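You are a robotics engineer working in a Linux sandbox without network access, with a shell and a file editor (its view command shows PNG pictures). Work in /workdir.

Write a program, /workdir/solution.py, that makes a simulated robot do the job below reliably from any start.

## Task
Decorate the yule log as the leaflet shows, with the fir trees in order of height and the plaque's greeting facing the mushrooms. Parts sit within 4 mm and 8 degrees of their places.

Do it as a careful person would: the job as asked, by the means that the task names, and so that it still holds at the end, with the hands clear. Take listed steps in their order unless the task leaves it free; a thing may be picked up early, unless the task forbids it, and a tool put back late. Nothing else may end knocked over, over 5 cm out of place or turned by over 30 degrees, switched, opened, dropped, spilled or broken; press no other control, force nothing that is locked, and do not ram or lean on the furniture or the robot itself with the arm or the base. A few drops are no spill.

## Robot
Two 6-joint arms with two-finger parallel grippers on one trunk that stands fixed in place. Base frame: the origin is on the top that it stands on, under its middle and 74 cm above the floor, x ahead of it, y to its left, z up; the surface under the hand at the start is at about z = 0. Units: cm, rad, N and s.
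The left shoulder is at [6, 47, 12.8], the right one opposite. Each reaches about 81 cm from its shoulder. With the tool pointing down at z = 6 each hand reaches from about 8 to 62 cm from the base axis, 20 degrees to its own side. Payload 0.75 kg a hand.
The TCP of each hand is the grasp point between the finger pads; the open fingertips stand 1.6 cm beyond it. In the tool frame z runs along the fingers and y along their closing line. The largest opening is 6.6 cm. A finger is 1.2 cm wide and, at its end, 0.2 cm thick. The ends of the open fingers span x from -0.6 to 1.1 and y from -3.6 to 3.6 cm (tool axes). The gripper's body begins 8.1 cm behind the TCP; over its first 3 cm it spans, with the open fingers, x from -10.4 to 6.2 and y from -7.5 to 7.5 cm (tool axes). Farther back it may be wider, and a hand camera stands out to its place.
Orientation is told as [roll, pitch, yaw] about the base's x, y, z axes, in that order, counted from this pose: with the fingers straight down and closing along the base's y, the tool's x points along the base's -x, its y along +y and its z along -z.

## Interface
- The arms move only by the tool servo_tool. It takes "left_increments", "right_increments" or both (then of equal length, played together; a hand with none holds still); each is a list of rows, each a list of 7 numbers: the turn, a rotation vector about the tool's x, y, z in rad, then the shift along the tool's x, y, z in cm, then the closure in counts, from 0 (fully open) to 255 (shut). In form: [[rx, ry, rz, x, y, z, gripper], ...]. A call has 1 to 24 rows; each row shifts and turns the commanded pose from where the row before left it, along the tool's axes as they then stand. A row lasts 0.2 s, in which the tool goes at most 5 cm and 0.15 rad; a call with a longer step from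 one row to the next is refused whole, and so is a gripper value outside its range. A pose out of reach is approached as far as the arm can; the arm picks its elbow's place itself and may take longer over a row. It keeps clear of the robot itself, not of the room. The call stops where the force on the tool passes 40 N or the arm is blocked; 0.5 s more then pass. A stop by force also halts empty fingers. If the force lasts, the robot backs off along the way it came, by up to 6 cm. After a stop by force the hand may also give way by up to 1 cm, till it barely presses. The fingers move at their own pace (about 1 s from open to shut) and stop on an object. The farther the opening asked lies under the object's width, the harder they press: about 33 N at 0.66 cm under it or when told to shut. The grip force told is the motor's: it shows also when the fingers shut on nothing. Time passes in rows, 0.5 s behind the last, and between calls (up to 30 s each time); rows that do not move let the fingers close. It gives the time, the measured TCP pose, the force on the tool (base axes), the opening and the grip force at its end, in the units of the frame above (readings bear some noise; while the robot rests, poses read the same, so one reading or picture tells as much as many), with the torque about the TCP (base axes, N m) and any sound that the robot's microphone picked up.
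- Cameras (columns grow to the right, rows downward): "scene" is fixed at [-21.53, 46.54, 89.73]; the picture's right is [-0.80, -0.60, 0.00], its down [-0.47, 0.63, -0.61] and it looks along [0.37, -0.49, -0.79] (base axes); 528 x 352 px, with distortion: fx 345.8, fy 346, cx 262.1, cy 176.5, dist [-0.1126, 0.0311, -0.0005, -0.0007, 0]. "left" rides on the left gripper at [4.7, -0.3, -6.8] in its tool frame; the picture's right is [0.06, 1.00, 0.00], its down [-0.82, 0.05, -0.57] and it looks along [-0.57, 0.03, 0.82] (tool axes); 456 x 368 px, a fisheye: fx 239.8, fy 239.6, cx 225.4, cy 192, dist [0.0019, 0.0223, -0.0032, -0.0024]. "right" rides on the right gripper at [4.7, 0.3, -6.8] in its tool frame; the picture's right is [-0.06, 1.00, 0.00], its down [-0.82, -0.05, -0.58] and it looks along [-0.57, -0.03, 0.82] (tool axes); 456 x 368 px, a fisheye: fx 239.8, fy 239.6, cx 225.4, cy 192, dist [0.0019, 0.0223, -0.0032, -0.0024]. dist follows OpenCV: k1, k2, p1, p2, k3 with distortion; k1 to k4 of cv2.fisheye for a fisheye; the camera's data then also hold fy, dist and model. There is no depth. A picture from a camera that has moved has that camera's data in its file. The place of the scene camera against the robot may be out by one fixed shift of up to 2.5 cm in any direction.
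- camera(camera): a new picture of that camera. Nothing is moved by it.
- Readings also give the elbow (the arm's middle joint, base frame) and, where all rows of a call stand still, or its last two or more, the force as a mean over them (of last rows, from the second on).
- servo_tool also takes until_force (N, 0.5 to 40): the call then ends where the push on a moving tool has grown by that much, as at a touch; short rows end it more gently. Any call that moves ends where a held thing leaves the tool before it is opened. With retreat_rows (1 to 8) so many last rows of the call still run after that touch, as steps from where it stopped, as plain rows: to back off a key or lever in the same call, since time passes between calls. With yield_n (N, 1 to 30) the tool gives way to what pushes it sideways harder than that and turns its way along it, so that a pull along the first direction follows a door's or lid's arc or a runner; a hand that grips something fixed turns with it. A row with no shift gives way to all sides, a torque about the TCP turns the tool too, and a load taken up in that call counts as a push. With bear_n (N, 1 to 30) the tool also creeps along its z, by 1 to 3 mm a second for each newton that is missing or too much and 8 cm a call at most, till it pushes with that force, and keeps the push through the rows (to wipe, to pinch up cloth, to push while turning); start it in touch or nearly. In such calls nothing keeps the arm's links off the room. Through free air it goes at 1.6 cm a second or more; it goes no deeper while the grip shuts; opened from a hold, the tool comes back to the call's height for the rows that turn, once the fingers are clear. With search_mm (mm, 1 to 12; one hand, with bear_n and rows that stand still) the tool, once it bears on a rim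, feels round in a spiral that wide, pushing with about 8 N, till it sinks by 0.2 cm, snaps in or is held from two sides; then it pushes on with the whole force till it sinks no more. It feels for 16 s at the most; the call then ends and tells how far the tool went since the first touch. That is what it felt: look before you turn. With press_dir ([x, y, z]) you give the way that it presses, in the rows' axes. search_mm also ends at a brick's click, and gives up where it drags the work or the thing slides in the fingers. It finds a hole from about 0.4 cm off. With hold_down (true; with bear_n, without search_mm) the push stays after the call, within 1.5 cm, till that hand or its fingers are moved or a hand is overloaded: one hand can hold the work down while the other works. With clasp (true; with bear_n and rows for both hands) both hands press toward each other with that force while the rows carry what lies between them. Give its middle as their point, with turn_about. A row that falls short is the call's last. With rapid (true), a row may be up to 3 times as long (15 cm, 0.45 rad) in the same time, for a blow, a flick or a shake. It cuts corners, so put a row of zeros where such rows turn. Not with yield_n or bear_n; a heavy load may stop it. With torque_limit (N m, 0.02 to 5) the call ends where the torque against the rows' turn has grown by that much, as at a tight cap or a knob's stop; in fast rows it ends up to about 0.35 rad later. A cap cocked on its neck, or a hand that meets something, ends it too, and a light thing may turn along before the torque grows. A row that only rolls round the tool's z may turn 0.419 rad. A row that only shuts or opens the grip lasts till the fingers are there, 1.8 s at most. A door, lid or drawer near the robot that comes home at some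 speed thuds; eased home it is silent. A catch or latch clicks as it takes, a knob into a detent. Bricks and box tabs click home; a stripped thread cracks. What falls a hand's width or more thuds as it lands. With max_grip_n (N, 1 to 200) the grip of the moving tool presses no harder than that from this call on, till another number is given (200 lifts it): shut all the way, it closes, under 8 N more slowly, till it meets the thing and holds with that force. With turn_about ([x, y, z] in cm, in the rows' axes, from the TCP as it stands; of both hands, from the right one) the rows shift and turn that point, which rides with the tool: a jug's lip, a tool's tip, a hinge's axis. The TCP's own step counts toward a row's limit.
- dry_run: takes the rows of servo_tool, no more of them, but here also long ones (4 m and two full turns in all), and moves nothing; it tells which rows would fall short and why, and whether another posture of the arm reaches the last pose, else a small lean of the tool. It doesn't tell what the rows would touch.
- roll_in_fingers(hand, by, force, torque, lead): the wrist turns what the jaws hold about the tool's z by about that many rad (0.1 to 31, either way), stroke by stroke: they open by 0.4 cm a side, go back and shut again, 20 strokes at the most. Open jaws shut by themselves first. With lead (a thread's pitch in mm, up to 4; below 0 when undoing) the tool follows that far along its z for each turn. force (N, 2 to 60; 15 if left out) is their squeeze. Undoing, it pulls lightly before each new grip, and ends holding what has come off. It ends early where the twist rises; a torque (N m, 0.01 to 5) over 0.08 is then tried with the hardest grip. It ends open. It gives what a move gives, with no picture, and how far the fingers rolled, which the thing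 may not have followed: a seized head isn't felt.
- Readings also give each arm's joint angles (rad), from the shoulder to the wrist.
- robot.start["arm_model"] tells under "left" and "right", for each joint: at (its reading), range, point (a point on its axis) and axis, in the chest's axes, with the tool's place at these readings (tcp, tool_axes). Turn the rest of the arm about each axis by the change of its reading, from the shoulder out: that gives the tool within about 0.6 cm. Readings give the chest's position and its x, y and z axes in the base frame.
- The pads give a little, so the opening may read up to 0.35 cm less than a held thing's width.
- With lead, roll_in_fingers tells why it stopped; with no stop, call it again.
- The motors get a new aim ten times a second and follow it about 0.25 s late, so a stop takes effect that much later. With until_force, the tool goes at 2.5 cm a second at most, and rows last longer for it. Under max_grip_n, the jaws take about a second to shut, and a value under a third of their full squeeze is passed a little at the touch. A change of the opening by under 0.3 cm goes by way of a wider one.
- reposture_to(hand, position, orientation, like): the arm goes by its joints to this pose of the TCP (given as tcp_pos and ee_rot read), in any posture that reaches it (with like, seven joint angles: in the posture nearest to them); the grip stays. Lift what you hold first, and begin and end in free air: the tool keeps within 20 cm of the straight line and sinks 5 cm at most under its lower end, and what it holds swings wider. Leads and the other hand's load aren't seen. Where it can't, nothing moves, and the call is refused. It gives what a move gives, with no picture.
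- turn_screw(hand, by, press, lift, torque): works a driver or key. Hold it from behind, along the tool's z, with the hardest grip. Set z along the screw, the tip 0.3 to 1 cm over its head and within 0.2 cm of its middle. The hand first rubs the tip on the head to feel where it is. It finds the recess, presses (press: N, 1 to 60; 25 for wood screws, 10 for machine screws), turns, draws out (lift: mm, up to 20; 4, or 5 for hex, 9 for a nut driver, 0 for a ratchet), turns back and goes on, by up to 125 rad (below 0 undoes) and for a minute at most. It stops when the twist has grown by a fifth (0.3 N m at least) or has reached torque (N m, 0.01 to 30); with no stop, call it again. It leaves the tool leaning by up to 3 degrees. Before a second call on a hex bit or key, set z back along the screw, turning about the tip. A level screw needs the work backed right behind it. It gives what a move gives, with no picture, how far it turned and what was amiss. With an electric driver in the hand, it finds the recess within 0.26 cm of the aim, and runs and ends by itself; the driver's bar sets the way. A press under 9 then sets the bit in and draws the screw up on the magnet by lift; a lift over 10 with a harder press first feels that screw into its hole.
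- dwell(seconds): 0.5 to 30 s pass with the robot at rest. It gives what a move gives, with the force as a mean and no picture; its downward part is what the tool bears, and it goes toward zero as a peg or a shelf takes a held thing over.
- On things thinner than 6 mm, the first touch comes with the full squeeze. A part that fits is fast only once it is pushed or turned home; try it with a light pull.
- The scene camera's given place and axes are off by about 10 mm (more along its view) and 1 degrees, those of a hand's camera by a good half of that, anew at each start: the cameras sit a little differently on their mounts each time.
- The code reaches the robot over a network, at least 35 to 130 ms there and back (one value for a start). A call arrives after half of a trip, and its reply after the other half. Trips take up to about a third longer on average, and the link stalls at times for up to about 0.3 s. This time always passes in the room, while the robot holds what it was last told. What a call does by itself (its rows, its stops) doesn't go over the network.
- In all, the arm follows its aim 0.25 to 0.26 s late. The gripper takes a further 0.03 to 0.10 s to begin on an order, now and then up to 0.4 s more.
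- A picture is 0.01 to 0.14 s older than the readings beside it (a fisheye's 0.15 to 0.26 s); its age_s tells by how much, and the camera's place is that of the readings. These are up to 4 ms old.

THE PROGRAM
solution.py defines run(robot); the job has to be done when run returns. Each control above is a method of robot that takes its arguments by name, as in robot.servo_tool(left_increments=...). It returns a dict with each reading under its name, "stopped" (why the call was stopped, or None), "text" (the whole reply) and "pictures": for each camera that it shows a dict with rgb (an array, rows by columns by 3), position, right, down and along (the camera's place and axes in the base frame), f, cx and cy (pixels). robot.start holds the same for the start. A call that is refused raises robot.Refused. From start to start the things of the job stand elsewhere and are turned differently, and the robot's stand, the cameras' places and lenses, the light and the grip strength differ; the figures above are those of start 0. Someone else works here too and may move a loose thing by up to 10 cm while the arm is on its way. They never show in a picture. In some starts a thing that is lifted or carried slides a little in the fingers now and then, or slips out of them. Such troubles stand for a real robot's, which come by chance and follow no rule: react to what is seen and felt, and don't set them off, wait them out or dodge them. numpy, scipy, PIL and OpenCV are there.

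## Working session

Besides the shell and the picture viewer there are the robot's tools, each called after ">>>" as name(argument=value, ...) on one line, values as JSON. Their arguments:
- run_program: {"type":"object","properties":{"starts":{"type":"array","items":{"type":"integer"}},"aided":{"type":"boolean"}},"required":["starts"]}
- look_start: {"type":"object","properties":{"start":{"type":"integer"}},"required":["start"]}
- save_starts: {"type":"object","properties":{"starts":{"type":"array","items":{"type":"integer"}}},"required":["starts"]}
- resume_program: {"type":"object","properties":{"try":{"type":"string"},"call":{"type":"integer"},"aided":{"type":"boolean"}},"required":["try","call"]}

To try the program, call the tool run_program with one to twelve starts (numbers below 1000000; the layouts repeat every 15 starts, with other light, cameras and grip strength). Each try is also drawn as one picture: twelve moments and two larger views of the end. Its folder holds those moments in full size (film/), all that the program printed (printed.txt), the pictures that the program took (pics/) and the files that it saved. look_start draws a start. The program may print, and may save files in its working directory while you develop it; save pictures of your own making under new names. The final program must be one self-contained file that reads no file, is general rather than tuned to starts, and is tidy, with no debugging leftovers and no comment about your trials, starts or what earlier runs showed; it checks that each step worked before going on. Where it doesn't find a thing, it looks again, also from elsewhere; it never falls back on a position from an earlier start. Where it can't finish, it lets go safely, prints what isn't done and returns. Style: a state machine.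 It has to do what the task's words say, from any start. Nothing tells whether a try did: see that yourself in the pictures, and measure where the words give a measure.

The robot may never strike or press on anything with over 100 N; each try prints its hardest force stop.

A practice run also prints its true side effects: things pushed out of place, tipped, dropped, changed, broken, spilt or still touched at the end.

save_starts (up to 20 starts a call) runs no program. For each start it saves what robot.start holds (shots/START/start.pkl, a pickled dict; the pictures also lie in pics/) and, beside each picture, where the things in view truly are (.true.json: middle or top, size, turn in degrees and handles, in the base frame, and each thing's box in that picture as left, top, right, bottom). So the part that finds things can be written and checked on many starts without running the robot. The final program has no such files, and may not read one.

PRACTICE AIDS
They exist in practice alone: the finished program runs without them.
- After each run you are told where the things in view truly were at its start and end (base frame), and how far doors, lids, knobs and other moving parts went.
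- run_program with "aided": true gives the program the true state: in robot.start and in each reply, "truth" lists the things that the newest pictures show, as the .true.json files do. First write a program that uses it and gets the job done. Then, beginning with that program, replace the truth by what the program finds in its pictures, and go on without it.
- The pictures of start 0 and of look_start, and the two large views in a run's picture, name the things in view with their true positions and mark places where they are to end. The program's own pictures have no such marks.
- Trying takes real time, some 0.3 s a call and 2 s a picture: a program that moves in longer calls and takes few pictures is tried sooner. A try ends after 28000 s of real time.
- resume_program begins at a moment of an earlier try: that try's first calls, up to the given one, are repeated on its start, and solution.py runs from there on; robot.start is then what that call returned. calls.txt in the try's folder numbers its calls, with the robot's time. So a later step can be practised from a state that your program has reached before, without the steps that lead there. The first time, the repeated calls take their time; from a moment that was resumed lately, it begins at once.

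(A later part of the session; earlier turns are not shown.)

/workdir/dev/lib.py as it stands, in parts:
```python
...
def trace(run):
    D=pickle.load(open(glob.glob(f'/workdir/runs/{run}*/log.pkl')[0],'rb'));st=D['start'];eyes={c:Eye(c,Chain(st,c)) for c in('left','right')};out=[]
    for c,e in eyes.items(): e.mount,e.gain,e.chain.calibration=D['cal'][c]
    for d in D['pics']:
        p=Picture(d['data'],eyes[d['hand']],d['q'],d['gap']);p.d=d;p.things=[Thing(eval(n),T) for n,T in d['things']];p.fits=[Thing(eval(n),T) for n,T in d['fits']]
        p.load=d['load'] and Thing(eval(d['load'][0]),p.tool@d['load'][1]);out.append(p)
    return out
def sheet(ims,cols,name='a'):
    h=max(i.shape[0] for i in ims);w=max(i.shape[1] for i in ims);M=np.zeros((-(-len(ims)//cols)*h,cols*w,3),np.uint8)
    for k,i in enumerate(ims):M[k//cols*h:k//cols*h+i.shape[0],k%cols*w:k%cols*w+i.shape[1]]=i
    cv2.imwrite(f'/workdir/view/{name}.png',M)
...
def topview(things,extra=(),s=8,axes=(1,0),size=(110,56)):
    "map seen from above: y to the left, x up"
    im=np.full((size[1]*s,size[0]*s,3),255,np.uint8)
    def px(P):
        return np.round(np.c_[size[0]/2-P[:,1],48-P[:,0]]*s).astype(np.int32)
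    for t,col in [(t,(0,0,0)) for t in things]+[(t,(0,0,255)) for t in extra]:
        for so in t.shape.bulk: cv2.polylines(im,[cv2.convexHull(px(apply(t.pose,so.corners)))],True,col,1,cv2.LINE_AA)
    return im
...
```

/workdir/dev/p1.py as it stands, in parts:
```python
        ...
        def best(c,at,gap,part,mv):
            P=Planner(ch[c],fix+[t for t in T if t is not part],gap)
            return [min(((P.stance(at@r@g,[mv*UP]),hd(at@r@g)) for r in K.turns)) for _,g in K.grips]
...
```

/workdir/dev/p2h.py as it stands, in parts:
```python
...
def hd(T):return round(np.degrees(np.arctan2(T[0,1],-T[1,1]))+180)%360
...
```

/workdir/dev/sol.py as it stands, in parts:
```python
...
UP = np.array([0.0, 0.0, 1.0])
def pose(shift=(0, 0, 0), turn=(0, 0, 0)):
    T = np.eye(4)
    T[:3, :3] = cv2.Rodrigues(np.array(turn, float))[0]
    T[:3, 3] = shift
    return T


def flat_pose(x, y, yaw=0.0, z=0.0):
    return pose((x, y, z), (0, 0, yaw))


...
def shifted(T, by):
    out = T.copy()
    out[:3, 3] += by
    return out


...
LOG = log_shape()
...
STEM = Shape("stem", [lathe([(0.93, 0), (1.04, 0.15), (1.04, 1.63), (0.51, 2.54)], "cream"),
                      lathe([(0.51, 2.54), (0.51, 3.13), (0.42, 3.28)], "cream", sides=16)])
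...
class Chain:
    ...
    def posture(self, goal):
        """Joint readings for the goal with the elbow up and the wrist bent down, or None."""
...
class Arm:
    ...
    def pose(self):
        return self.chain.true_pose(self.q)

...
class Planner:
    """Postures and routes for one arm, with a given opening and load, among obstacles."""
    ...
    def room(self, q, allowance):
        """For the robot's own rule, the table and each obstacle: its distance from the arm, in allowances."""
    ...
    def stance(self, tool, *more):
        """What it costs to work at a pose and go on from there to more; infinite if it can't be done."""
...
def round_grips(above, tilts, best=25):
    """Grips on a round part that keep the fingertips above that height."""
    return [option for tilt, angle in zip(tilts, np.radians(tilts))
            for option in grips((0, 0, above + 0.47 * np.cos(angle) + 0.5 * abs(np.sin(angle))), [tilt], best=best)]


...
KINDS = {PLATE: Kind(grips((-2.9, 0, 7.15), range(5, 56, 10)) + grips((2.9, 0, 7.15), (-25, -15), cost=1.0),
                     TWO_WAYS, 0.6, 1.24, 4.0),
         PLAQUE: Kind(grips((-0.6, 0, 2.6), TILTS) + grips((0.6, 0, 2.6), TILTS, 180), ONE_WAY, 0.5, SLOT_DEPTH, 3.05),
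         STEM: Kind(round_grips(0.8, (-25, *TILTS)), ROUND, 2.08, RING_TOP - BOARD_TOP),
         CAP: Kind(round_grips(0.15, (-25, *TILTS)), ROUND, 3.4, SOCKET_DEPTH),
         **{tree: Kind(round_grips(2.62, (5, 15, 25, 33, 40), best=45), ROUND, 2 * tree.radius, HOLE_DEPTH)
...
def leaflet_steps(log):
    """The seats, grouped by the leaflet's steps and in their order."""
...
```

```bash
cd /workdir && cat dev/trace.py dev/skip.py dev/ed.py dev/show.py dev/lib.py; cat dev/p2.py; ls dev
```

```text
# ---- dev tracing
import pickle, traceback, time
DEV = dict(pics=[], log=[], job=None, moves=[], time=0, state='', truth={})
def _say(*a):
    s = ' '.join(str(x) for x in a); DEV['log'].append(s)
np.set_printoptions(precision=2, suppress=True, linewidth=200)
class _Spy:
    def __init__(self, robot): self.r = robot; self.last = None
    def __getattr__(self, k): return getattr(self.r, k)
    def camera(self, **k): self.last = self.r.camera(**k); return self.last
    def servo_tool(self, **k):
        r = self.r.servo_tool(**k); DEV['time'] = r['time']
        odd = [l for l in r['text'].split('\n') if any(w in l.lower() for w in ('sound', 'heard', 'thud', 'click', 'short', 'left the'))]
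        if r['stopped'] or odd: _say('  !!', [l[:330] for l in odd[:1]] or r['stopped'])
        return r
_look0 = Hand.look
def _look(self):
    p = _look0(self); r = self.robot.last; d = r["pictures"][self.name]; j = DEV['job']
    p.number = len(DEV['pics'])
    DEV['pics'].append(dict(data=d, hand=self.name, q=self.q.copy(), aim=self.aim.copy(), gap=self.gap, truth=r.get('truth'), state=DEV['state'], seat=j.seat.name if j.seat else None,
                            things=[(_shape_name(t.shape), t.pose.copy()) for t in j.things()], load=self.load and (_shape_name(self.load.shape), self.load.pose.copy()),
                            other=(j.other(self).q.copy(), j.other(self).gap), fits=[]))
    msg = f'  pic {p.number} {self.name} tcp {self.pose[:3,3]} gap {self.gap}'
    if r.get('truth') and j.part is not None:
        c = self.carried().middle if self.load else j.part.middle
        t = min(r['truth'], key=lambda x: np.linalg.norm(np.array(x['centre']) - c))
        lg = [x for x in r['truth'] if x['name'] == 'yule log']
        if lg: DEV['truth']['log'] = flat_pose(*lg[0]['centre'][:2], np.radians(lg[0]['yaw'] + 90))
        msg += f" believed {c} truth {t['name'].split()[-1]} {t['centre']} yaw {t['yaw']} tilt {t['tilt']}"
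        if DEV['state'] not in ('fetch', 'views', 'hand_over', 'survey') and 'log' in DEV['truth']: msg += f" onlog {apply(inverse(DEV['truth']['log']), t['centre'])}"
    if DEV['state'] != 'survey': _say(msg)
    return p
Hand.look = _look
def _shape_name(s):
    for k, v in globals().items():
        if v is s: return k
    return f'TREES[{TREES.index(s)}]'
_fit = Fit.__init__
def _fit2(self, picture, thing, *a, **k):
    _fit(self, picture, thing, *a, **k)
    if hasattr(picture, 'number') and DEV['state'] not in ('survey',) and thing.shape.kind != 'finger edges':
        DEV['pics'][picture.number]['fits'].append((_shape_name(thing.shape), self.pose.copy()))
        _say(f'    fit {thing.shape.kind} {self.matched}/{self.expected} mm {10*self.twist[:3]} deg {np.degrees(self.twist[3:])}')
Fit.__init__ = _fit2
_follow = Arm.follow
def _follow2(self, path, *a, **k):
    before = self.pose; q0 = self.q.copy(); st = self.friction.state.copy()
    try: _follow(self, path, *a, **k)
    finally:
        g = self.chain.true_pose(path[-1]); n = self.pose
        DEV['moves'].append((self.name, q0, np.array(path), self.q.copy(), st, k.get('free', a[0] if a else True), bool(self.load), DEV['state']))
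        if DEV['state'] != 'survey': _say(f'  move {self.name} {len(path)} by {g[:3,3]-before[:3,3]} miss mm {10*(n[:3,3]-g[:3,3])} deg {np.degrees(np.linalg.norm(to_twist(inverse(g)@n)[3:])):.1f}')
Arm.follow = _follow2
_aim = Job.aim_at_seat
def _aim2(self, hand):
    _aim(self, hand); c = hand.carried(); T = self.seat.local @ inverse(self.moves[0].target) @ c.pose
    _say(f"    => onlog {apply(T, [0, 0, c.shape.height / 2])} lean {np.degrees(lean_of(T)):.1f}")
Job.aim_at_seat = _aim2
_lett = lettering
def lettering(*a):
    r = _lett(*a); _say('    lettering', a[2], r); return r
def run(robot):
    job = DEV['job'] = Job(_Spy(robot)); state = job.survey; t0 = time.process_time()
    try:
        while state:
            DEV['state'] = state.__name__; _say('==', state.__name__, job.seat.name if job.seat else '', f'cpu {time.process_time()-t0:.0f} t', DEV['time'])
            try: state = state()
            except (Trouble, robot.Refused) as e:
                _say('## TROUBLE', state.__name__, job.seat.name if job.seat else '', e); print(state.__name__, job.seat.name if job.seat else '', str(e)[-45:])
                state = None if state == job.finish else job.recover
    except Exception:
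        _say(traceback.format_exc()); print(traceback.format_exc()[-200:])
    open('trace.txt', 'w').write('\n'.join(DEV['log']) + '\n')
    pickle.dump(dict(start=robot.start, pics=DEV['pics'], moves=DEV['moves'], cal={h.name: (h.eye.mount, h.eye.gain, h.chain.calibration) for h in job.hands}), open('log.pkl', 'wb'))
def _skip(self):
    _say('## SKIP', self.seat.name); print('skip', self.seat.name)
    self.seat.part = Thing(self.seat.shape, flat_pose(0, 0, 0, -50)); self.troubles = 0; self.shunned = []
    return self.choose
def search(self):
    pictures = self.look_at(np.r_[self.last_seen[:2], 2.0], (0, 120, 240), 10, 16)
    r = self.hands[0].robot.camera(camera='scene'); _say('  truth', [(x['name'].split()[-1], x['centre'], x['yaw'], x['tilt']) for x in r['truth'] if self.seat.shape.kind in x['name']])
    if pictures: self.take_stock(pictures, [self.seat.shape])
    if self.lacking(self.seat.shape) <= 0 and self.troubles < 3: return self.choose
    return _skip(self)
Job.search = search
def inspect(self, old=Job.inspect):
    self.seats = [s for s in self.seats if s.part.pose[2, 3] > -1]
    return old(self)
Job.inspect = inspect
def sub(f,a,b):
    f='/workdir/'+f;s=open(f).read();assert s.count(a)==1,(f,a,s.count(a));open(f,'w').write(s.replace(a,b))
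def cut(f,a,b,new):
    "replace from a up to (not including) b"
    f='/workdir/'+f;s=open(f).read();assert s.count(a)==1,(f,a,s.count(a));i=s.index(a);j=len(s) if b is None else s.index(b,i+1);open(f,'w').write(s[:i]+new+s[j:])
# show.py run cols scale x0,y0,x1,y1|full  n n n ... (negative n: no overlay)
from lib import *
P=trace(sys.argv[1]);box=None if sys.argv[4]=='full' else tuple(map(int,sys.argv[4].split(',')));s=float(sys.argv[3])
sheet([overlay(P[abs(n)],P[n].fits if n>=0 else [],box,s,text=f"{abs(n)} {P[abs(n)].d['state']}") for n in map(int,sys.argv[5:])],int(sys.argv[2]))
import pickle,warnings,sys,time;sys.path.insert(0,'/workdir/dev')
from sol import *
import sol
from geo import grid
np.set_printoptions(precision=2,suppress=True,linewidth=170)
def overlay(p,things,box=None,s=1,others=(),reach=3,hidden=True,text='',gamma=.75):
    if box is None: box=(0,0,456,368)
    if len(box)==3:
        c=p.project(np.array(box[0]));box=(int(np.clip(c[0]-box[1],0,456-2*box[1])),int(np.clip(c[1]-box[2],0,368-2*box[2])),box[1],box[2]);box=(box[0],box[1],box[0]+2*box[2],box[1]+2*box[3])
    im=np.clip(255*(np.clip(p.raw*p.eye.gain/255,0,1))**gamma,0,255).astype(np.uint8)
    im=cv2.resize(np.ascontiguousarray(im[box[1]:box[3],box[0]:box[2],::-1]),None,fx=s,fy=s,interpolation=cv2.INTER_CUBIC)
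    for t in things:
        e=Edges(p,t,[o for o in list(things)+list(others) if o is not t],hidden=hidden);d,f=e.measure(reach)
        for u,dd,ff in zip(e.pixels,d,f):
            cv2.circle(im,tuple(np.round(((u-box[:2]+.5)*s-.5)*16).astype(int).tolist()),int(16*(.6 if s<2 else 1.1)),(255,255,0) if ff and abs(dd)<1.3 else (0,140,255) if ff else (255,0,255),-1,cv2.LINE_AA,4)
    cv2.putText(im,text,(2,11),0,.4,(0,255,255))
    return im
def survey(s,run='007'):
    st,L=pickle.load(open(f'/workdir/runs/{run}_start{s}/log.pkl','rb'))
    eyes={c:Eye(c,Chain(st,c)) for c in('left','right')};P={c:[] for c in eyes};truth={}
    for t,c,r,l in L:
        p=Picture(r['pictures'][c],eyes[c],l['q'],l['gap']);p.tag=t;p.truth=r['truth'];P[c].append(p)
        for x in r['truth']: truth[(x['name'],tuple(x['centre']))]=x
    return eyes,P,list(truth.values())
from scipy.spatial import cKDTree
def allpts(shape,eye,sp):
    P=[s.outline(eye,sp)[0] for s in shape.solids if s.colour]
    if shape.marks:P.append(shape.marks[0].astype(float))
    return np.vstack(P)
def bundle(build,G,keys,views,reaches=(3,3,2,2,2),prior=.5):
    """views: dicts p,pose(prior),spread,others; x=twist"""
    for v in views: v.setdefault('x',np.zeros(6))
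    for h in reaches:
        sh=build(G);alt=[build({**G,k:G[k]+2e-3}) for k in keys];nk=len(keys);A=np.eye(nk)/prior**2;b=np.zeros(nk);rs=[]
        for v in views:
            p=v['p'];mv=lambda x:v['pose']@from_twist(x);T=mv(v['x']);e=Edges(p,Thing(sh,T),v.get('others',()),spacing=3.);d,f=e.measure(h)
            if f.sum()<8: v['K']=None;continue
            X,n,r=e.points[f].astype(float),e.normals[f],-d[f];eye=apply(inverse(T),p.pose[:3,3]);u=e.pixels[f];J=[]
            for a in alt:
                Y=allpts(a,eye,3/p.focal[0]);dd,i=cKDTree(Y).query(X);J.append(np.where(dd<.03,((p.project(apply(T,Y[i]))-u)*n).sum(1)/2e-3,0))
            J=np.array(J).T;K=np.array([((p.project(apply(mv(v['x']+1e-5*a),X))-u)*n).sum(1)/1e-5 for a in np.eye(6)]).T
            w=1/(1+(r/max(h/4,.5))**2);S=1/np.square(v['spread']);H=np.linalg.inv(K.T@(K*w[:,None])+np.diag(S));B=J.T@(K*w[:,None]);g=-K.T@(w*r)-S*v['x']
            A+=J.T@(J*w[:,None])-B@H@B.T;b+=-J.T@(w*r)-B@H@g;v['K']=(H,B,g);rs.append(r)
        x=np.linalg.solve(A,b)
        for k,dx in zip(keys,x):G[k]+=dx
        for v in views:
            if v['K']: H,B,g=v['K'];v['x']=v['x']+H@(g-B.T@x)
    sd=np.sqrt(np.diag(np.linalg.inv(A)))
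    print('med',round(np.median(abs(np.concatenate(rs))),3),' '.join(f'{k}={G[k]:.3f}({s:.3f})' for k,s in zip(keys,sd)))
def calibrated(s):
    eyes,P,tr=survey(s);C=pickle.load(open('/workdir/dev/cal.pkl','rb'))[s]
    for c,e in eyes.items():
        e.mount,e.gain,e.chain.calibration=C[c]
        for p in P[c]:p.refresh()
    return eyes,P,tr,C['log']
def true_things(tr):
    out=[]
    for x in tr:
        n=x['name'];c=x['centre'];y=np.radians(x['yaw']);z=x['foot_top_z'][0]
        sh={'chocolate end plate':PLATE,'greeting plaque':PLAQUE,'tall fir tree':TREES[0],'medium fir tree':TREES[1],'small fir tree':TREES[2],'mushroom stem':STEM,'mushroom cap':CAP,'yule log':LOG,'tree block':BLOCK,'chocolate rack':RACK,'yule log leaflet':LEAFLET}[n]
        T=flat_pose(c[0],c[1],y+(0 if sh is PLAQUE else np.pi/2),z)
        if sh is LEAFLET:T=T@pose((-6.8,0,0))
        out.append(Thing(sh,T))
    return out
def oldrun(run,s):
    eyes,P,tr,lg=calibrated(s);out=[]
    for d in pickle.load(open(f'/workdir/runs/{run}/log.pkl','rb')):
        c=d[1]
        if c=='scene' or len(d)<4 or not d[3]:continue
        e=eyes[c];r=d[3];read=pose(r[c+"_tcp_pos"],Rotation.from_euler("xyz",r[c+"_ee_rot"]).as_rotvec())
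        q=e.chain.solve(read@TOOL_DOWN,np.array(r[c+"_joint angles"])[JOINTS]);p=Picture(d[2]['pictures'][c],e,q,r[c+'_finger_gap']);p.tag=d[0];out.append(p)
    return out,true_things(tr)
def wire(im,p,t,box=(0,0),s=1,col=(0,255,0)):
    eye=apply(inverse(t.pose),p.pose[:3,3])
    for so in t.shape.solids:
        for u in p.project(apply(t.pose,so.outline(eye,3/240/s)[0])):
            if abs(u).max()<600: cv2.circle(im,tuple(np.round((u-box[:2]+.5)*s-.5).astype(int).tolist()),0 if s<2 else 1,col,-1)
    return im
import json,glob
def layout(s):
    st=pickle.load(open(f'/workdir/shots/{s}/start.pkl','rb'));seen={}
    for f in glob.glob(f'/workdir/shots/{s}/pics/*.true.json'):
        d=json.load(open(f))
        for x in (d if isinstance(d,list) else d.get('things',d)): seen[(x['name'],tuple(x['centre']))]=x
    return st,true_things(seen.values())
def trace(run):
    D=pickle.load(open(glob.glob(f'/workdir/runs/{run}*/log.pkl')[0],'rb'));st=D['start'];eyes={c:Eye(c,Chain(st,c)) for c in('left','right')};out=[]
    for c,e in eyes.items(): e.mount,e.gain,e.chain.calibration=D['cal'][c]
    for d in D['pics']:
        p=Picture(d['data'],eyes[d['hand']],d['q'],d['gap']);p.d=d;p.things=[Thing(eval(n),T) for n,T in d['things']];p.fits=[Thing(eval(n),T) for n,T in d['fits']]
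        p.load=d['load'] and Thing(eval(d['load'][0]),p.tool@d['load'][1]);out.append(p)
    return out
def sheet(ims,cols,name='a'):
    h=max(i.shape[0] for i in ims);w=max(i.shape[1] for i in ims);M=np.zeros((-(-len(ims)//cols)*h,cols*w,3),np.uint8)
    for k,i in enumerate(ims):M[k//cols*h:k//cols*h+i.shape[0],k%cols*w:k%cols*w+i.shape[1]]=i
    cv2.imwrite(f'/workdir/view/{name}.png',M)
def boxwire(im,p,T,solid,box,s,col=(0,255,0)):
    c=apply(T,solid.corners)
    for a,b in solid.ends:
        u=(p.project(np.linspace(c[a],c[b],12))-box[:2]+.5)*s-.5
        cv2.polylines(im,[np.round(u*16).astype(np.int32)],False,col,1,cv2.LINE_AA,4)
    return im
def plot(series,size=230,step=5,title=''):
    im=np.full((size,size,3),255,np.uint8);X=np.concatenate([s[0] for s in series]);Y=np.concatenate([s[1] for s in series]);lo=np.array([X.min(),Y.min()]);sp=np.array([np.ptp(X),np.ptp(Y)])+1e-9
    f=lambda x,y:(int(8+(x-lo[0])/sp[0]*(size-16)),int(size-8-(y-lo[1])/sp[1]*(size-16)))
    for g in np.arange(-200,200,step):
        c=(120,)*3 if g==0 else (225,)*3;cv2.line(im,(f(g,0)[0],0),(f(g,0)[0],size),c);cv2.line(im,(0,f(0,g)[1]),(size,f(0,g)[1]),c)
    for x,y,col,line in series:
        P=[f(a,b) for a,b in zip(x,y)]
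        for u in P:cv2.circle(im,u,2,col,-1)
        if line:cv2.polylines(im,[np.array(P)],False,col,1,cv2.LINE_AA)
    cv2.putText(im,title,(3,12),0,.4,(0,0,0));cv2.rectangle(im,(0,0),(size-1,size-1),(0,0,0));return im
def topview(things,extra=(),s=8,axes=(1,0),size=(110,56)):
    "map seen from above: y to the left, x up"
    im=np.full((size[1]*s,size[0]*s,3),255,np.uint8)
    def px(P):
        return np.round(np.c_[size[0]/2-P[:,1],48-P[:,0]]*s).astype(np.int32)
    for t,col in [(t,(0,0,0)) for t in things]+[(t,(0,0,255)) for t in extra]:
        for so in t.shape.bulk: cv2.polylines(im,[cv2.convexHull(px(apply(t.pose,so.corners)))],True,col,1,cv2.LINE_AA)
    return im
def held():
    seqs,ver,cal=pickle.load(open('/workdir/dev/held.pkl','rb'));eyes={}
    for name,(st,C) in cal.items():
        for c in('left','right'):
            e=eyes[name,c]=Eye(c,Chain(st,c));e.mount,e.gain,e.chain.calibration=C[c]
    def pic(item):
        name,n,d=item;p=Picture(d['data'],eyes[name,d['hand']],d['q'],d['gap']);p.d=d;p.tag=f'{name[-2:]}/{n}';p.things=[Thing(eval(k),T) for k,T in d['things']];p.fits=[Thing(eval(k),T) for k,T in d['fits']]
        return p
    return seqs,ver,pic
from lib import *
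def hd(T):return round(np.degrees(np.arctan2(T[0,1],-T[1,1]))+180)%360
def tl(T):
    h=np.radians(hd(T));return round(np.degrees(np.arctan2(T[:2,2]@[np.cos(h),np.sin(h)],-T[2,2])))
class R:pass
for s in map(int,sys.argv[1:]):
    st,T=layout(s);r=R();r.start=st;j=Job(r);t0=time.time()
    j.log.pose=[t for t in T if t.shape is LOG][0].pose;j.leaflet=[t for t in T if t.shape is LEAFLET][0];j.holders=[t for t in T if t.shape in HOLDERS];j.loose=[t for t in T if t.shape in KINDS]
    for h in j.hands:h.q=h.chain.posture(h.viewpoint(*REST));h.follow=(lambda h:lambda p:setattr(h,'q',p[-1]) or L.append(len(p)))(h)
    print('== start',s,len(T));out=[]
    for step in j.steps:
        while any(not x.part for x in step):
            seats=[x for x in step if not x.part];parts=[p for p in j.loose if p.shape is seats[0].shape];L=[]
            if not parts: break
            seat,part,moves=j.plan(parts,seats)
            if moves is None: print('  NO PLAN',seat.name,part.pose[:2,3]);seat.part=part;part.pose=j.log.pose@seat.local;j.loose.remove(part);continue
            k=KINDS[part.shape];msg=''
            try:
                for n,m in enumerate(moves):
                    h=m.hand;h.gap=k.open_gap
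                    if n==0:
                        j.rest(j.other(h));j.travel(h,shifted(m.source@m.grip,LOOK_HEIGHT*UP));j.loose.remove(part);h.q=h.chain.posture(shifted(m.source@m.grip,(k.depth+1.2)*UP))
                    else:
                        j.travel(h,m.source@m.grip@pose((0,0,-LOOK_HEIGHT)));h.q=h.chain.posture(m.source@m.grip);g=j.other(h);g.load=None;g.q=g.chain.posture(g.pose@pose((0,0,-LOOK_HEIGHT)))
                    h.load=Thing(part.shape,inverse(m.grip));h.gap=k.width
                    if n: j.rest(g)
                    j.travel(h,shifted(m.target,seat.aside+(k.depth+HOVER)*UP if m is moves[-1] else 0)@m.grip)
            except Trouble as e: msg=str(e)
            if part in j.loose:j.loose.remove(part)
            h.load=None;h.gap=k.loose_gap;h.q=h.chain.posture(shifted(m.target@m.grip,LOOK_HEIGHT*UP));seat.part=part;part.pose=m.target
            if seat not in j.seats: j.loose.append(part);msg+=' PARKED'
            if h.q is None: msg+=' cannot rise';h.q=h.chain.posture(shifted(m.target@m.grip,2*UP))
            if len(sys.argv)<4 or msg or len(moves)>1 or moves[0].cost>3:print(' ',seat.name,' | '.join(f'{m.hand.name} c{m.cost:.1f} t{tl(m.source@m.grip)} h{hd(m.source@m.grip)}->{hd(m.target@m.grip)}' for m in moves),moves[0].target[:2,3] if len(moves)>1 else '',L,msg)
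    print(round(time.time()-t0,1))
F.pkl
G_013_start5.pkl
G_014_start22.pkl
O.pkl
V.pkl
V2.pkl
all.pkl
an1.py
an2.py
an3.py
b1.py
b2.py
b3.py
b4.py
b5.py
ba.py
ba2.py
base0.py
cal.pkl
col.pkl
ed.py
exp4.py
exp5.py
exp6.py
exp7.py
exp8.py
exp9.py
f1.py
f2.py
f3.py
f4.py
fing.py
g1.py
geo.py
h1.py
h2.py
h3.py
h4.py
h5.py
h6.py
h7.py
h8.py
held.pkl
ho.pkl
kin.py
lib.py
mkheld.py
p1.py
p2.py
p2h.py
p3.py
p4.py
p5.py
p6.py
p7.py
p8.py
p9.py
reg.py
s1.py
s2.py
s3.py
s4.py
s5.py
self.pkl
self2.pkl
show.py
skip.py
sol.py
t1.py
t10.py
t11.py
t12.py
t2.py
t20.py
t21.py
t22.py
t23.py
t3.py
t4.py
t5.py
t6.py
t7.py
t8.py
t9.py
trace.py
views.py
wire.py
```

```bash
cd /workdir && ls runs/019_start47; grep -v "^  " runs/019_start47/trace.txt | tail -60 | cut -c1-200
```

```text
calls.txt
film
film.png
log.pkl
pics
printed.txt
solution.py
trace.txt
== carry left end plate cpu 27 t 218.5
== insert left end plate cpu 28 t 225.6
== release left end plate cpu 28 t 248.2
== verify left end plate cpu 28 t 254.2
== choose left end plate cpu 29 t 254.2
== fetch tall fir tree cpu 32 t 254.2
== carry tall fir tree cpu 33 t 287.8
== insert tall fir tree cpu 34 t 301.9
== release tall fir tree cpu 35 t 322.4
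== verify tall fir tree cpu 35 t 327.9
== choose tall fir tree cpu 35 t 327.9
== fetch medium fir tree cpu 37 t 327.9
== carry medium fir tree cpu 38 t 355.1
== insert medium fir tree cpu 39 t 370.9
== release medium fir tree cpu 40 t 401.0
== verify medium fir tree cpu 40 t 406.4
== choose medium fir tree cpu 41 t 406.4
== fetch small fir tree cpu 43 t 406.4
== carry small fir tree cpu 44 t 430.5
== insert small fir tree cpu 45 t 443.1
== release small fir tree cpu 45 t 466.3
== verify small fir tree cpu 45 t 471.8
== choose small fir tree cpu 46 t 471.8
== read plaque cpu 46 t 471.8
== choose plaque cpu 47 t 496.1
== fetch plaque cpu 47 t 496.1
== carry plaque cpu 48 t 520.5
== insert plaque cpu 51 t 531.9
== release plaque cpu 51 t 559.2
== verify plaque cpu 51 t 564.6
== choose plaque cpu 52 t 564.6
== fetch left stem cpu 62 t 564.6
== carry left stem cpu 63 t 591.1
== insert left stem cpu 63 t 601.0
== release left stem cpu 64 t 613.3
== verify left stem cpu 64 t 618.8
== choose left stem cpu 64 t 618.8
== fetch right stem cpu 71 t 618.8
== carry right stem cpu 72 t 639.9
== insert right stem cpu 73 t 651.8
== release right stem cpu 74 t 667.4
== verify right stem cpu 74 t 673.0
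== choose right stem cpu 74 t 673.0
## TROUBLE choose middle stem no grip brings the middle stem to its place
== recover middle stem cpu 78 t 673.0
## TROUBLE recover middle stem the left arm cannot reach its goal
== recover middle stem cpu 78 t 680.6
## TROUBLE recover middle stem the left arm cannot reach its goal
== recover middle stem cpu 78 t 683.5
## TROUBLE recover middle stem the left arm cannot reach its goal
== recover middle stem cpu 78 t 686.3
## TROUBLE recover middle stem the left arm cannot reach its goal
== recover middle stem cpu 78 t 689.2
## TROUBLE recover middle stem the left arm cannot reach its goal
== recover middle stem cpu 78 t 691.8
## TROUBLE recover middle stem the left arm cannot reach its goal
== recover middle stem cpu 78 t 694.4
## TROUBLE recover middle stem the left arm cannot reach its goal
== recover middle stem cpu 79 t 697.1
== finish middle stem cpu 79 t 697.1
```

```bash
cd /workdir && grep -n "== " runs/019_start47/trace.txt | head -20; sed -n '/== fetch right stem/,$p' runs/019_start47/trace.txt | grep -v "    fit" | cut -c1-190 | head -60; cat dev/p8.py
```

```text
1:== survey  cpu 0 t 0
2:== choose  cpu 19 t 81.9
3:== fetch right end plate cpu 20 t 81.9
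18:== hand_over right end plate cpu 21 t 118.5
41:== carry right end plate cpu 23 t 149.8
51:== insert right end plate cpu 24 t 157.6
75:== release right end plate cpu 25 t 188.6
78:== verify right end plate cpu 25 t 194.0
86:== choose right end plate cpu 25 t 194.0
87:== fetch left end plate cpu 26 t 194.0
104:== carry left end plate cpu 27 t 218.5
114:== insert left end plate cpu 28 t 225.6
133:== release left end plate cpu 28 t 248.2
136:== verify left end plate cpu 28 t 254.2
144:== choose left end plate cpu 29 t 254.2
145:== fetch tall fir tree cpu 32 t 254.2
164:== carry tall fir tree cpu 33 t 287.8
174:== insert tall fir tree cpu 34 t 301.9
192:== release tall fir tree cpu 35 t 322.4
195:== verify tall fir tree cpu 35 t 327.9
== fetch right stem cpu 71 t 618.8
  move left 9 by [-10.31  15.96  -0.85] miss mm [-0.64 -1.   -1.34] deg 0.5
  pic 66 left tcp [-0.1  22.17  6.87] gap 4.24 believed [ 0.14 22.42  1.64] truth stem [1.1, 22.3, 1.7] yaw 116.0 tilt 0
  move left 2 by [ 0.16  0.12 -2.96] miss mm [ 0.22 -0.07 -0.26] deg 0.2
  pic 67 left tcp [ 0.14 22.26  3.88] gap 4.24 believed [ 0.25 22.4   1.57] truth stem [1.1, 22.3, 1.7] yaw 116.0 tilt 0
  move left 1 by [-0.09  0.03 -1.51] miss mm [ 0.44  0.86 -0.26] deg 0.4
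  pic 68 left tcp [ 0.12 22.33  2.38] gap 1.96 believed [ 0.23 22.4   1.56] truth stem [1.1, 22.3, 1.7] yaw 116.0 tilt 0
  move left 3 by [ 0.   -0.    1.76] miss mm [-0.13  0.42 -0.81] deg 0.2
== carry right stem cpu 72 t 639.9
  move left 22 by [ 10.58 -33.24   1.37] miss mm [0.43 0.66 8.27] deg 0.9
  pic 69 left tcp [ 10.73 -10.78   6.25] gap 1.96 believed [ 10.61 -10.75   5.42] truth stem [11.5, -10.6, 5.0] yaw -110.0 tilt 1 onlog [-5.  -8.4  5. ]
    => onlog [-5.12 -8.32  4.99] lean 0.8
  move left 2 by [ 0.08 -0.2  -0.99] miss mm [ 1.37 -0.15  2.21] deg 0.6
== insert right stem cpu 73 t 651.8
  move left 2 by [-0.14  0.02 -0.62] miss mm [ 1.6  -0.6   0.07] deg 0.3
  pic 70 left tcp [ 10.99 -11.06   4.89] gap 1.96 believed [ 10.86 -11.02   4.1 ] truth stem [11.8, -10.8, 3.6] yaw -109.0 tilt 0 onlog [-4.7 -8.6  3.6]
    => onlog [-4.81 -8.52  3.46] lean 0.2
  move left 1 by [-0.22  0.   -0.21] miss mm [ 1.76 -0.05 -1.79] deg 0.3
  move left 1 by [-0.18  0.    0.18] miss mm [ 0.9  -0.08  0.89] deg 0.4
  move left 1 by [-0.09  0.01 -0.09] miss mm [ 0.59  0.16 -1.18] deg 0.2
  move left 1 by [-0.06 -0.02  0.12] miss mm [ 0.39  0.06 -2.98] deg 0.3
  move left 2 by [-0.04 -0.01 -0.27] miss mm [0.23 0.38 0.13] deg 0.3
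  move left 2 by [-0.02 -0.04 -0.28] miss mm [-0.05  0.05 -0.51] deg 0.3
  move left 1 by [ 0.   -0.01 -0.22] miss mm [-0.04  0.06  2.28] deg 0.4
== release right stem cpu 74 t 667.4
  move left 1 by [0. 0. 0.] miss mm [0.09 0.11 1.3 ] deg 0.0
  move left 5 by [-0.   0.   4.5] miss mm [-0.02 -0.09 -1.76] deg 0.5
== verify right stem cpu 74 t 673.0
  pic 71 left tcp [ 10.77 -11.08   8.27] gap 3.07 believed [ 10.62 -11.03   2.44] truth stem [11.5, -10.8, 2.5] yaw -111.0 tilt 0 onlog [-5.  -8.6  2.5]
== choose right stem cpu 74 t 673.0
## TROUBLE choose middle stem no grip brings the middle stem to its place
== recover middle stem cpu 78 t 673.0
  move left 1 by [0. 0. 0.] miss mm [-0.12 -0.04  1.96] deg 0.1
## TROUBLE recover middle stem the left arm cannot reach its goal
== recover middle stem cpu 78 t 680.6
  move left 1 by [0. 0. 0.] miss mm [-0.  -0.   1.3] deg 0.0
## TROUBLE recover middle stem the left arm cannot reach its goal
== recover middle stem cpu 78 t 683.5
  move left 1 by [0. 0. 0.] miss mm [ 0.   -0.18  2.35] deg 0.2
## TROUBLE recover middle stem the left arm cannot reach its goal
== recover middle stem cpu 78 t 686.3
  move left 1 by [0. 0. 0.] miss mm [ 0.   -0.11  0.3 ] deg 0.0
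## TROUBLE recover middle stem the left arm cannot reach its goal
== recover middle stem cpu 78 t 689.2
  move left 1 by [0. 0. 0.] miss mm [ 0.1  -0.1   0.19] deg 0.1
## TROUBLE recover middle stem the left arm cannot reach its goal
== recover middle stem cpu 78 t 691.8
  move left 1 by [0. 0. 0.] miss mm [ 0.   -0.29  4.55] deg 0.3
## TROUBLE recover middle stem the left arm cannot reach its goal
== recover middle stem cpu 78 t 694.4
  move left 1 by [0. 0. 0.] miss mm [-0.01  0.29  0.64] deg 0.2
## TROUBLE recover middle stem the left arm cannot reach its goal
== recover middle stem cpu 79 t 697.1
== finish middle stem cpu 79 t 697.1
  move left 1 by [0. 0. 0.] miss mm [-0.    0.21 -0.01] deg 0.0
  move left 1 by [0. 0. 0.] miss mm [-0.19 -0.21  0.51] deg 0.0
from lib import *
from p2h import hd,tl
st,T=layout(12);c=Chain(st,'right');cap=[t for t in T if t.shape is CAP and t.pose[1,3]<-35][0];ob=[t for t in T if t is not cap]+[Thing(ARM_BASE,flat_pose(6,-47))]
ims=[topview(ob+[Thing(BASE_ZONE,flat_pose(6,-47,np.pi/8))],[cap],s=6)]
for gap in(5.6,4.8):
  P=Planner(c,ob,gap)
  for tilt in(-35,-25,-15,-5,5,15,25,35,45):
    g=round_grips(.15,[tilt])[0][1];best=[]
    for a in range(0,360,10):
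        tool=cap.pose@flat_pose(0,0,np.radians(a))@g;q=c.posture(tool)
        if q is None: continue
        r=P.room(q,P.allowance);best.append((round((r[0]-.3)/.7,2),round(r[1:].min(),2),hd(tool)))
    print(gap,tilt,sorted([b for b in best if b[1]>.3])[-3:])
sheet(ims,1)
```

View /workdir/runs/019_start47/film.png

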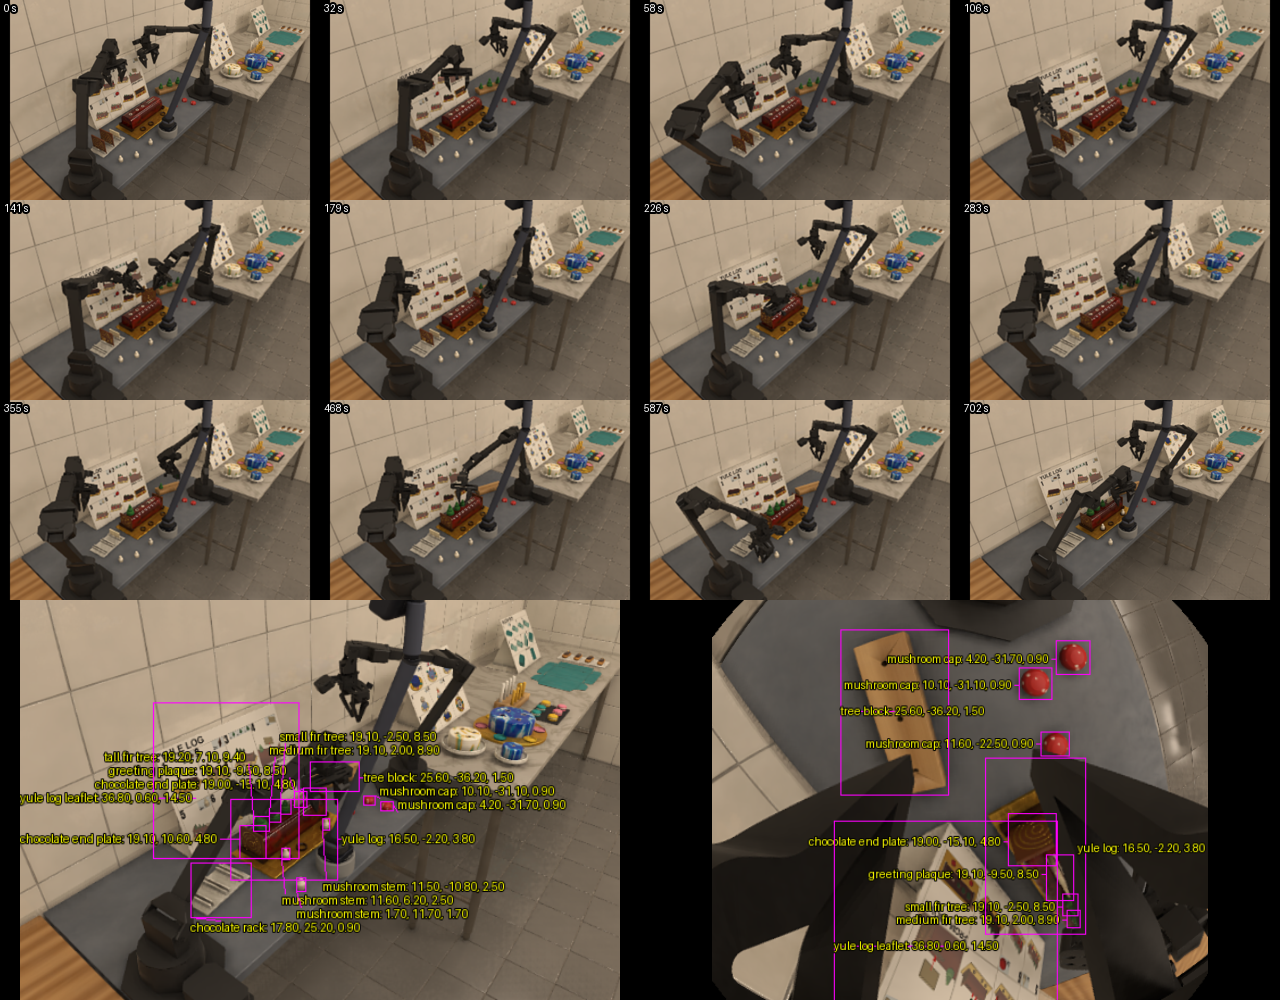

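```bash
cd /workdir && cat dev/p2h.py; cat > dev/p10.py <<'E'
from lib import *
from p2h import hd,tl
P=trace('019_start47');p=P[-1];T=p.things
for t in T: print(t.shape.kind,t.pose[:3,3],end='; ')
print()
c=p.eye.chain;print(c.calibration)
stem=[t for t in T if t.shape is STEM and t.pose[2,3]<.3][0];ob=[t for t in T if t is not stem]
Pl=Planner(c,ob,KINDS[STEM].open_gap)
for tilt in(-35,-25,-15,-5,5,15,25,35,45):
    g=round_grips(.8,[tilt])[0][1];best=[]
    for a in range(0,360,15):
        tool=stem.pose@flat_pose(0,0,np.radians(a))@g;q=c.posture(tool)
        if q is None: continue
        r=Pl.room(q,Pl.allowance);best.append((round(r[1:].min(),2),round((r[0]-.3)/.7,2),hd(tool),(['table']+[o.shape.kind for o in ob])[r[1:].argmin()],round(Pl.stance(tool,shifted(tool,4.5*UP)),1)))
    print(tilt,sorted(best)[-3:])
sheet([topview(ob,[stem],s=7)],1)
E
cd dev && python p10.py
```

```text
from lib import *
def hd(T):return round(np.degrees(np.arctan2(T[0,1],-T[1,1]))+180)%360
def tl(T):
    h=np.radians(hd(T));return round(np.degrees(np.arctan2(T[:2,2]@[np.cos(h),np.sin(h)],-T[2,2])))
mast [0. 0. 0.]; wall [0. 0. 0.]; arm base [ 5.99 47.01  0.  ]; arm base [  5.99 -46.99   0.  ]; log [15.62 -2.49  0.  ]; leaflet [29.01  0.52  0.  ]; block [ 24.74 -36.18   0.  ]; rack [16.76 25.26  0.  ]; cap [  9.11 -31.24   0.  ]; cap [  3.15 -31.8    0.  ]; cap [ 10.49 -22.67   0.  ]; stem [ 0.69 11.65  0.  ]; plate [18.14 10.39  0.8 ]; plate [ 18.25 -15.35   0.8 ]; tree [18.16  6.85  5.22]; tree [18.18  1.73  5.22]; tree [18.2  -2.79  5.22]; plaque [18.23 -9.72  6.4 ]; stem [10.55  6.    0.8 ]; stem [ 10.62 -11.03   0.8 ]; 
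[-0.01 -0.01  0.01  0.05  0.05 -0.03 -0.01 -0.   -0.  ]
-35 [(np.float64(1.4), np.float64(1.57), 120, 'table', np.float64(0.3)), (np.float64(1.4), np.float64(1.57), 135, 'table', np.float64(0.1)), (np.float64(1.4), np.float64(1.57), 150, 'table', np.float64(0.1))]
-25 [(np.float64(1.4), np.float64(1.57), 105, 'table', np.float64(0.5)), (np.float64(1.4), np.float64(1.57), 120, 'table', np.float64(0.3)), (np.float64(1.4), np.float64(1.57), 135, 'table', np.float64(0.1))]
-15 [(np.float64(1.4), np.float64(1.57), 90, 'table', np.float64(0.4)), (np.float64(1.4), np.float64(1.57), 105, 'table', np.float64(0.3)), (np.float64(1.4), np.float64(1.57), 120, 'table', np.float64(0.2))]
-5 [(np.float64(1.4), np.float64(0.89), 45, 'table', np.float64(0.3)), (np.float64(1.4), np.float64(1.04), 60, 'table', np.float64(0.3)), (np.float64(1.4), np.float64(1.17), 120, 'table', np.float64(0.2))]
5 [(np.float64(1.26), np.float64(0.03), 60, 'mast', np.float64(2.7)), (np.float64(1.29), np.float64(0.03), 45, 'mast', np.float64(2.6)), (np.float64(1.4), np.float64(0.39), 120, 'table', np.float64(0.9))]
15 [(np.float64(1.08), np.float64(0.21), 225, 'mast', np.float64(1.6)), (np.float64(1.4), np.float64(0.39), 210, 'table', np.float64(0.8)), (np.float64(1.4), np.float64(0.42), 315, 'table', np.float64(0.8))]
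25 [(np.float64(1.4), np.float64(1.32), 210, 'table', np.float64(0.2)), (np.float64(1.4), np.float64(1.36), 225, 'table', np.float64(0.3)), (np.float64(1.4), np.float64(1.43), 315, 'table', np.float64(0.1))]
35 [(np.float64(1.4), np.float64(1.57), 300, 'table', np.float64(0.4)), (np.float64(1.4), np.float64(1.57), 315, 'table', np.float64(0.2)), (np.float64(1.4), np.float64(1.57), 330, 'table', np.float64(0.2))]
45 [(np.float64(1.4), np.float64(1.57), 300, 'table', np.float64(0.4)), (np.float64(1.4), np.float64(1.57), 315, 'table', np.float64(0.3)), (np.float64(1.4), np.float64(1.57), 330, 'table', np.float64(0.2))]
```

```bash
cd /workdir && cat >> dev/p10.py <<'E'
log=[t for t in T if t.shape is LOG][0]
seat=leaflet_steps(log)[5][1]
for hand in('left','right'):
  c=[q for q in P if q.eye.name==hand][0].eye.chain
  Pl=Planner(c,ob,KINDS[STEM].loose_gap)
  for tilt in(-35,-25,-15,-5,5,15,25,35,45):
    g=round_grips(.8,[tilt])[0][1];best=[]
    for a in range(0,360,5):
        tool=seat.pose@flat_pose(0,0,np.radians(a))@g;q=c.posture(tool)
        if q is None: continue
        r=Pl.room(q,Pl.allowance);best.append((round(float(r.min()),2),round(float(r[1:].min()),2),round(float(r[0]-.3)/.7,2),hd(tool),(['table']+[o.shape.kind for o in ob])[r[1:].argmin()],round(float(Pl.stance(tool,shifted(tool,4.5*UP))),1)))
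    print(hand,tilt,sorted(best)[-3:])
E
cd dev && python p10.py | tail -18
```

```text
left -35 [(-1.01, -1.01, 0.08, 275, 'log', inf), (-0.59, -0.59, -0.31, 270, 'tree', inf), (-0.56, -0.5, -1.23, 265, 'log', inf)]
left -25 [(-1.0, -1.0, 0.01, 280, 'log', inf), (-0.74, -0.64, -1.49, 270, 'mast', inf), (-0.73, -0.73, -0.65, 275, 'tree', inf)]
left -15 [(-0.49, -0.49, 1.57, 355, 'tree', inf), (-0.42, -0.42, 1.57, 350, 'tree', inf), (-0.4, -0.4, 1.57, 5, 'tree', inf)]
left -5 [(0.06, 0.06, 0.24, 335, 'tree', inf), (0.07, 0.07, 0.19, 5, 'tree', inf), (0.12, 0.12, 0.27, 10, 'tree', inf)]
left 5 [(0.26, 0.56, -0.05, 325, 'log', inf), (0.29, 0.29, 0.01, 30, 'tree', inf), (0.31, 0.38, 0.02, 320, 'log', 5.7)]
left 15 [(-0.65, -0.65, -0.92, 110, 'log', inf), (-0.61, -0.61, -0.02, 210, 'log', inf), (-0.48, -0.48, -0.6, 205, 'log', inf)]
left 25 [(-0.61, -0.61, 0.06, 185, 'log', inf), (-0.61, -0.61, 0.12, 180, 'log', inf), (-0.61, -0.61, 0.16, 175, 'log', inf)]
left 35 [(-1.69, -1.69, 0.02, 255, 'log', inf), (-1.69, -1.69, 0.77, 105, 'log', inf), (-1.65, -0.97, -2.78, 80, 'mast', inf)]
left 45 [(-2.08, -2.08, 1.57, 175, 'log', inf), (-2.08, -2.08, 1.57, 185, 'log', inf), (-1.79, -1.79, 1.57, 180, 'log', inf)]
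right -35 [(-0.96, -0.9, -1.79, 100, 'mast', inf), (-0.81, -0.81, -0.23, 90, 'tree', inf), (-0.7, -0.7, -1.09, 95, 'tree', inf)]
right -25 [(-0.88, -0.88, -0.85, 85, 'tree', inf), (-0.74, -0.74, -1.46, 90, 'tree', inf), (-0.73, -0.73, -1.11, 275, 'tree', inf)]
right -15 [(-0.49, -0.49, 1.57, 355, 'tree', inf), (-0.42, -0.42, 1.57, 350, 'tree', inf), (-0.4, -0.4, 1.57, 5, 'tree', inf)]
right -5 [(0.06, 0.06, 0.88, 335, 'tree', inf), (0.07, 0.07, 0.74, 5, 'tree', inf), (0.12, 0.12, 0.6, 10, 'tree', inf)]
right 5 [(0.32, 0.5, 0.03, 330, 'mast', 5.1), (0.38, 0.38, 0.32, 320, 'log', 4.3), (0.53, 0.56, 0.33, 325, 'log', 3.3)]
right 15 [(-0.45, -0.15, -1.07, 35, 'mast', inf), (-0.44, -0.19, -1.06, 30, 'mast', inf), (-0.35, -0.23, -0.93, 325, 'mast', inf)]
right 25 [(-0.61, -0.61, 0.82, 185, 'log', inf), (-0.61, -0.61, 0.85, 180, 'log', inf), (-0.61, -0.61, 0.86, 175, 'log', inf)]
right 35 [(-1.25, -1.1, -2.21, 285, 'mast', inf), (-1.01, -0.99, -1.88, 280, 'mast', inf), (-0.8, -0.79, -1.57, 275, 'mast', inf)]
right 45 [(-2.08, -2.08, 1.57, 185, 'log', inf), (-1.87, -1.87, 1.57, 105, 'log', inf), (-1.79, -1.79, 1.57, 180, 'log', inf)]
```

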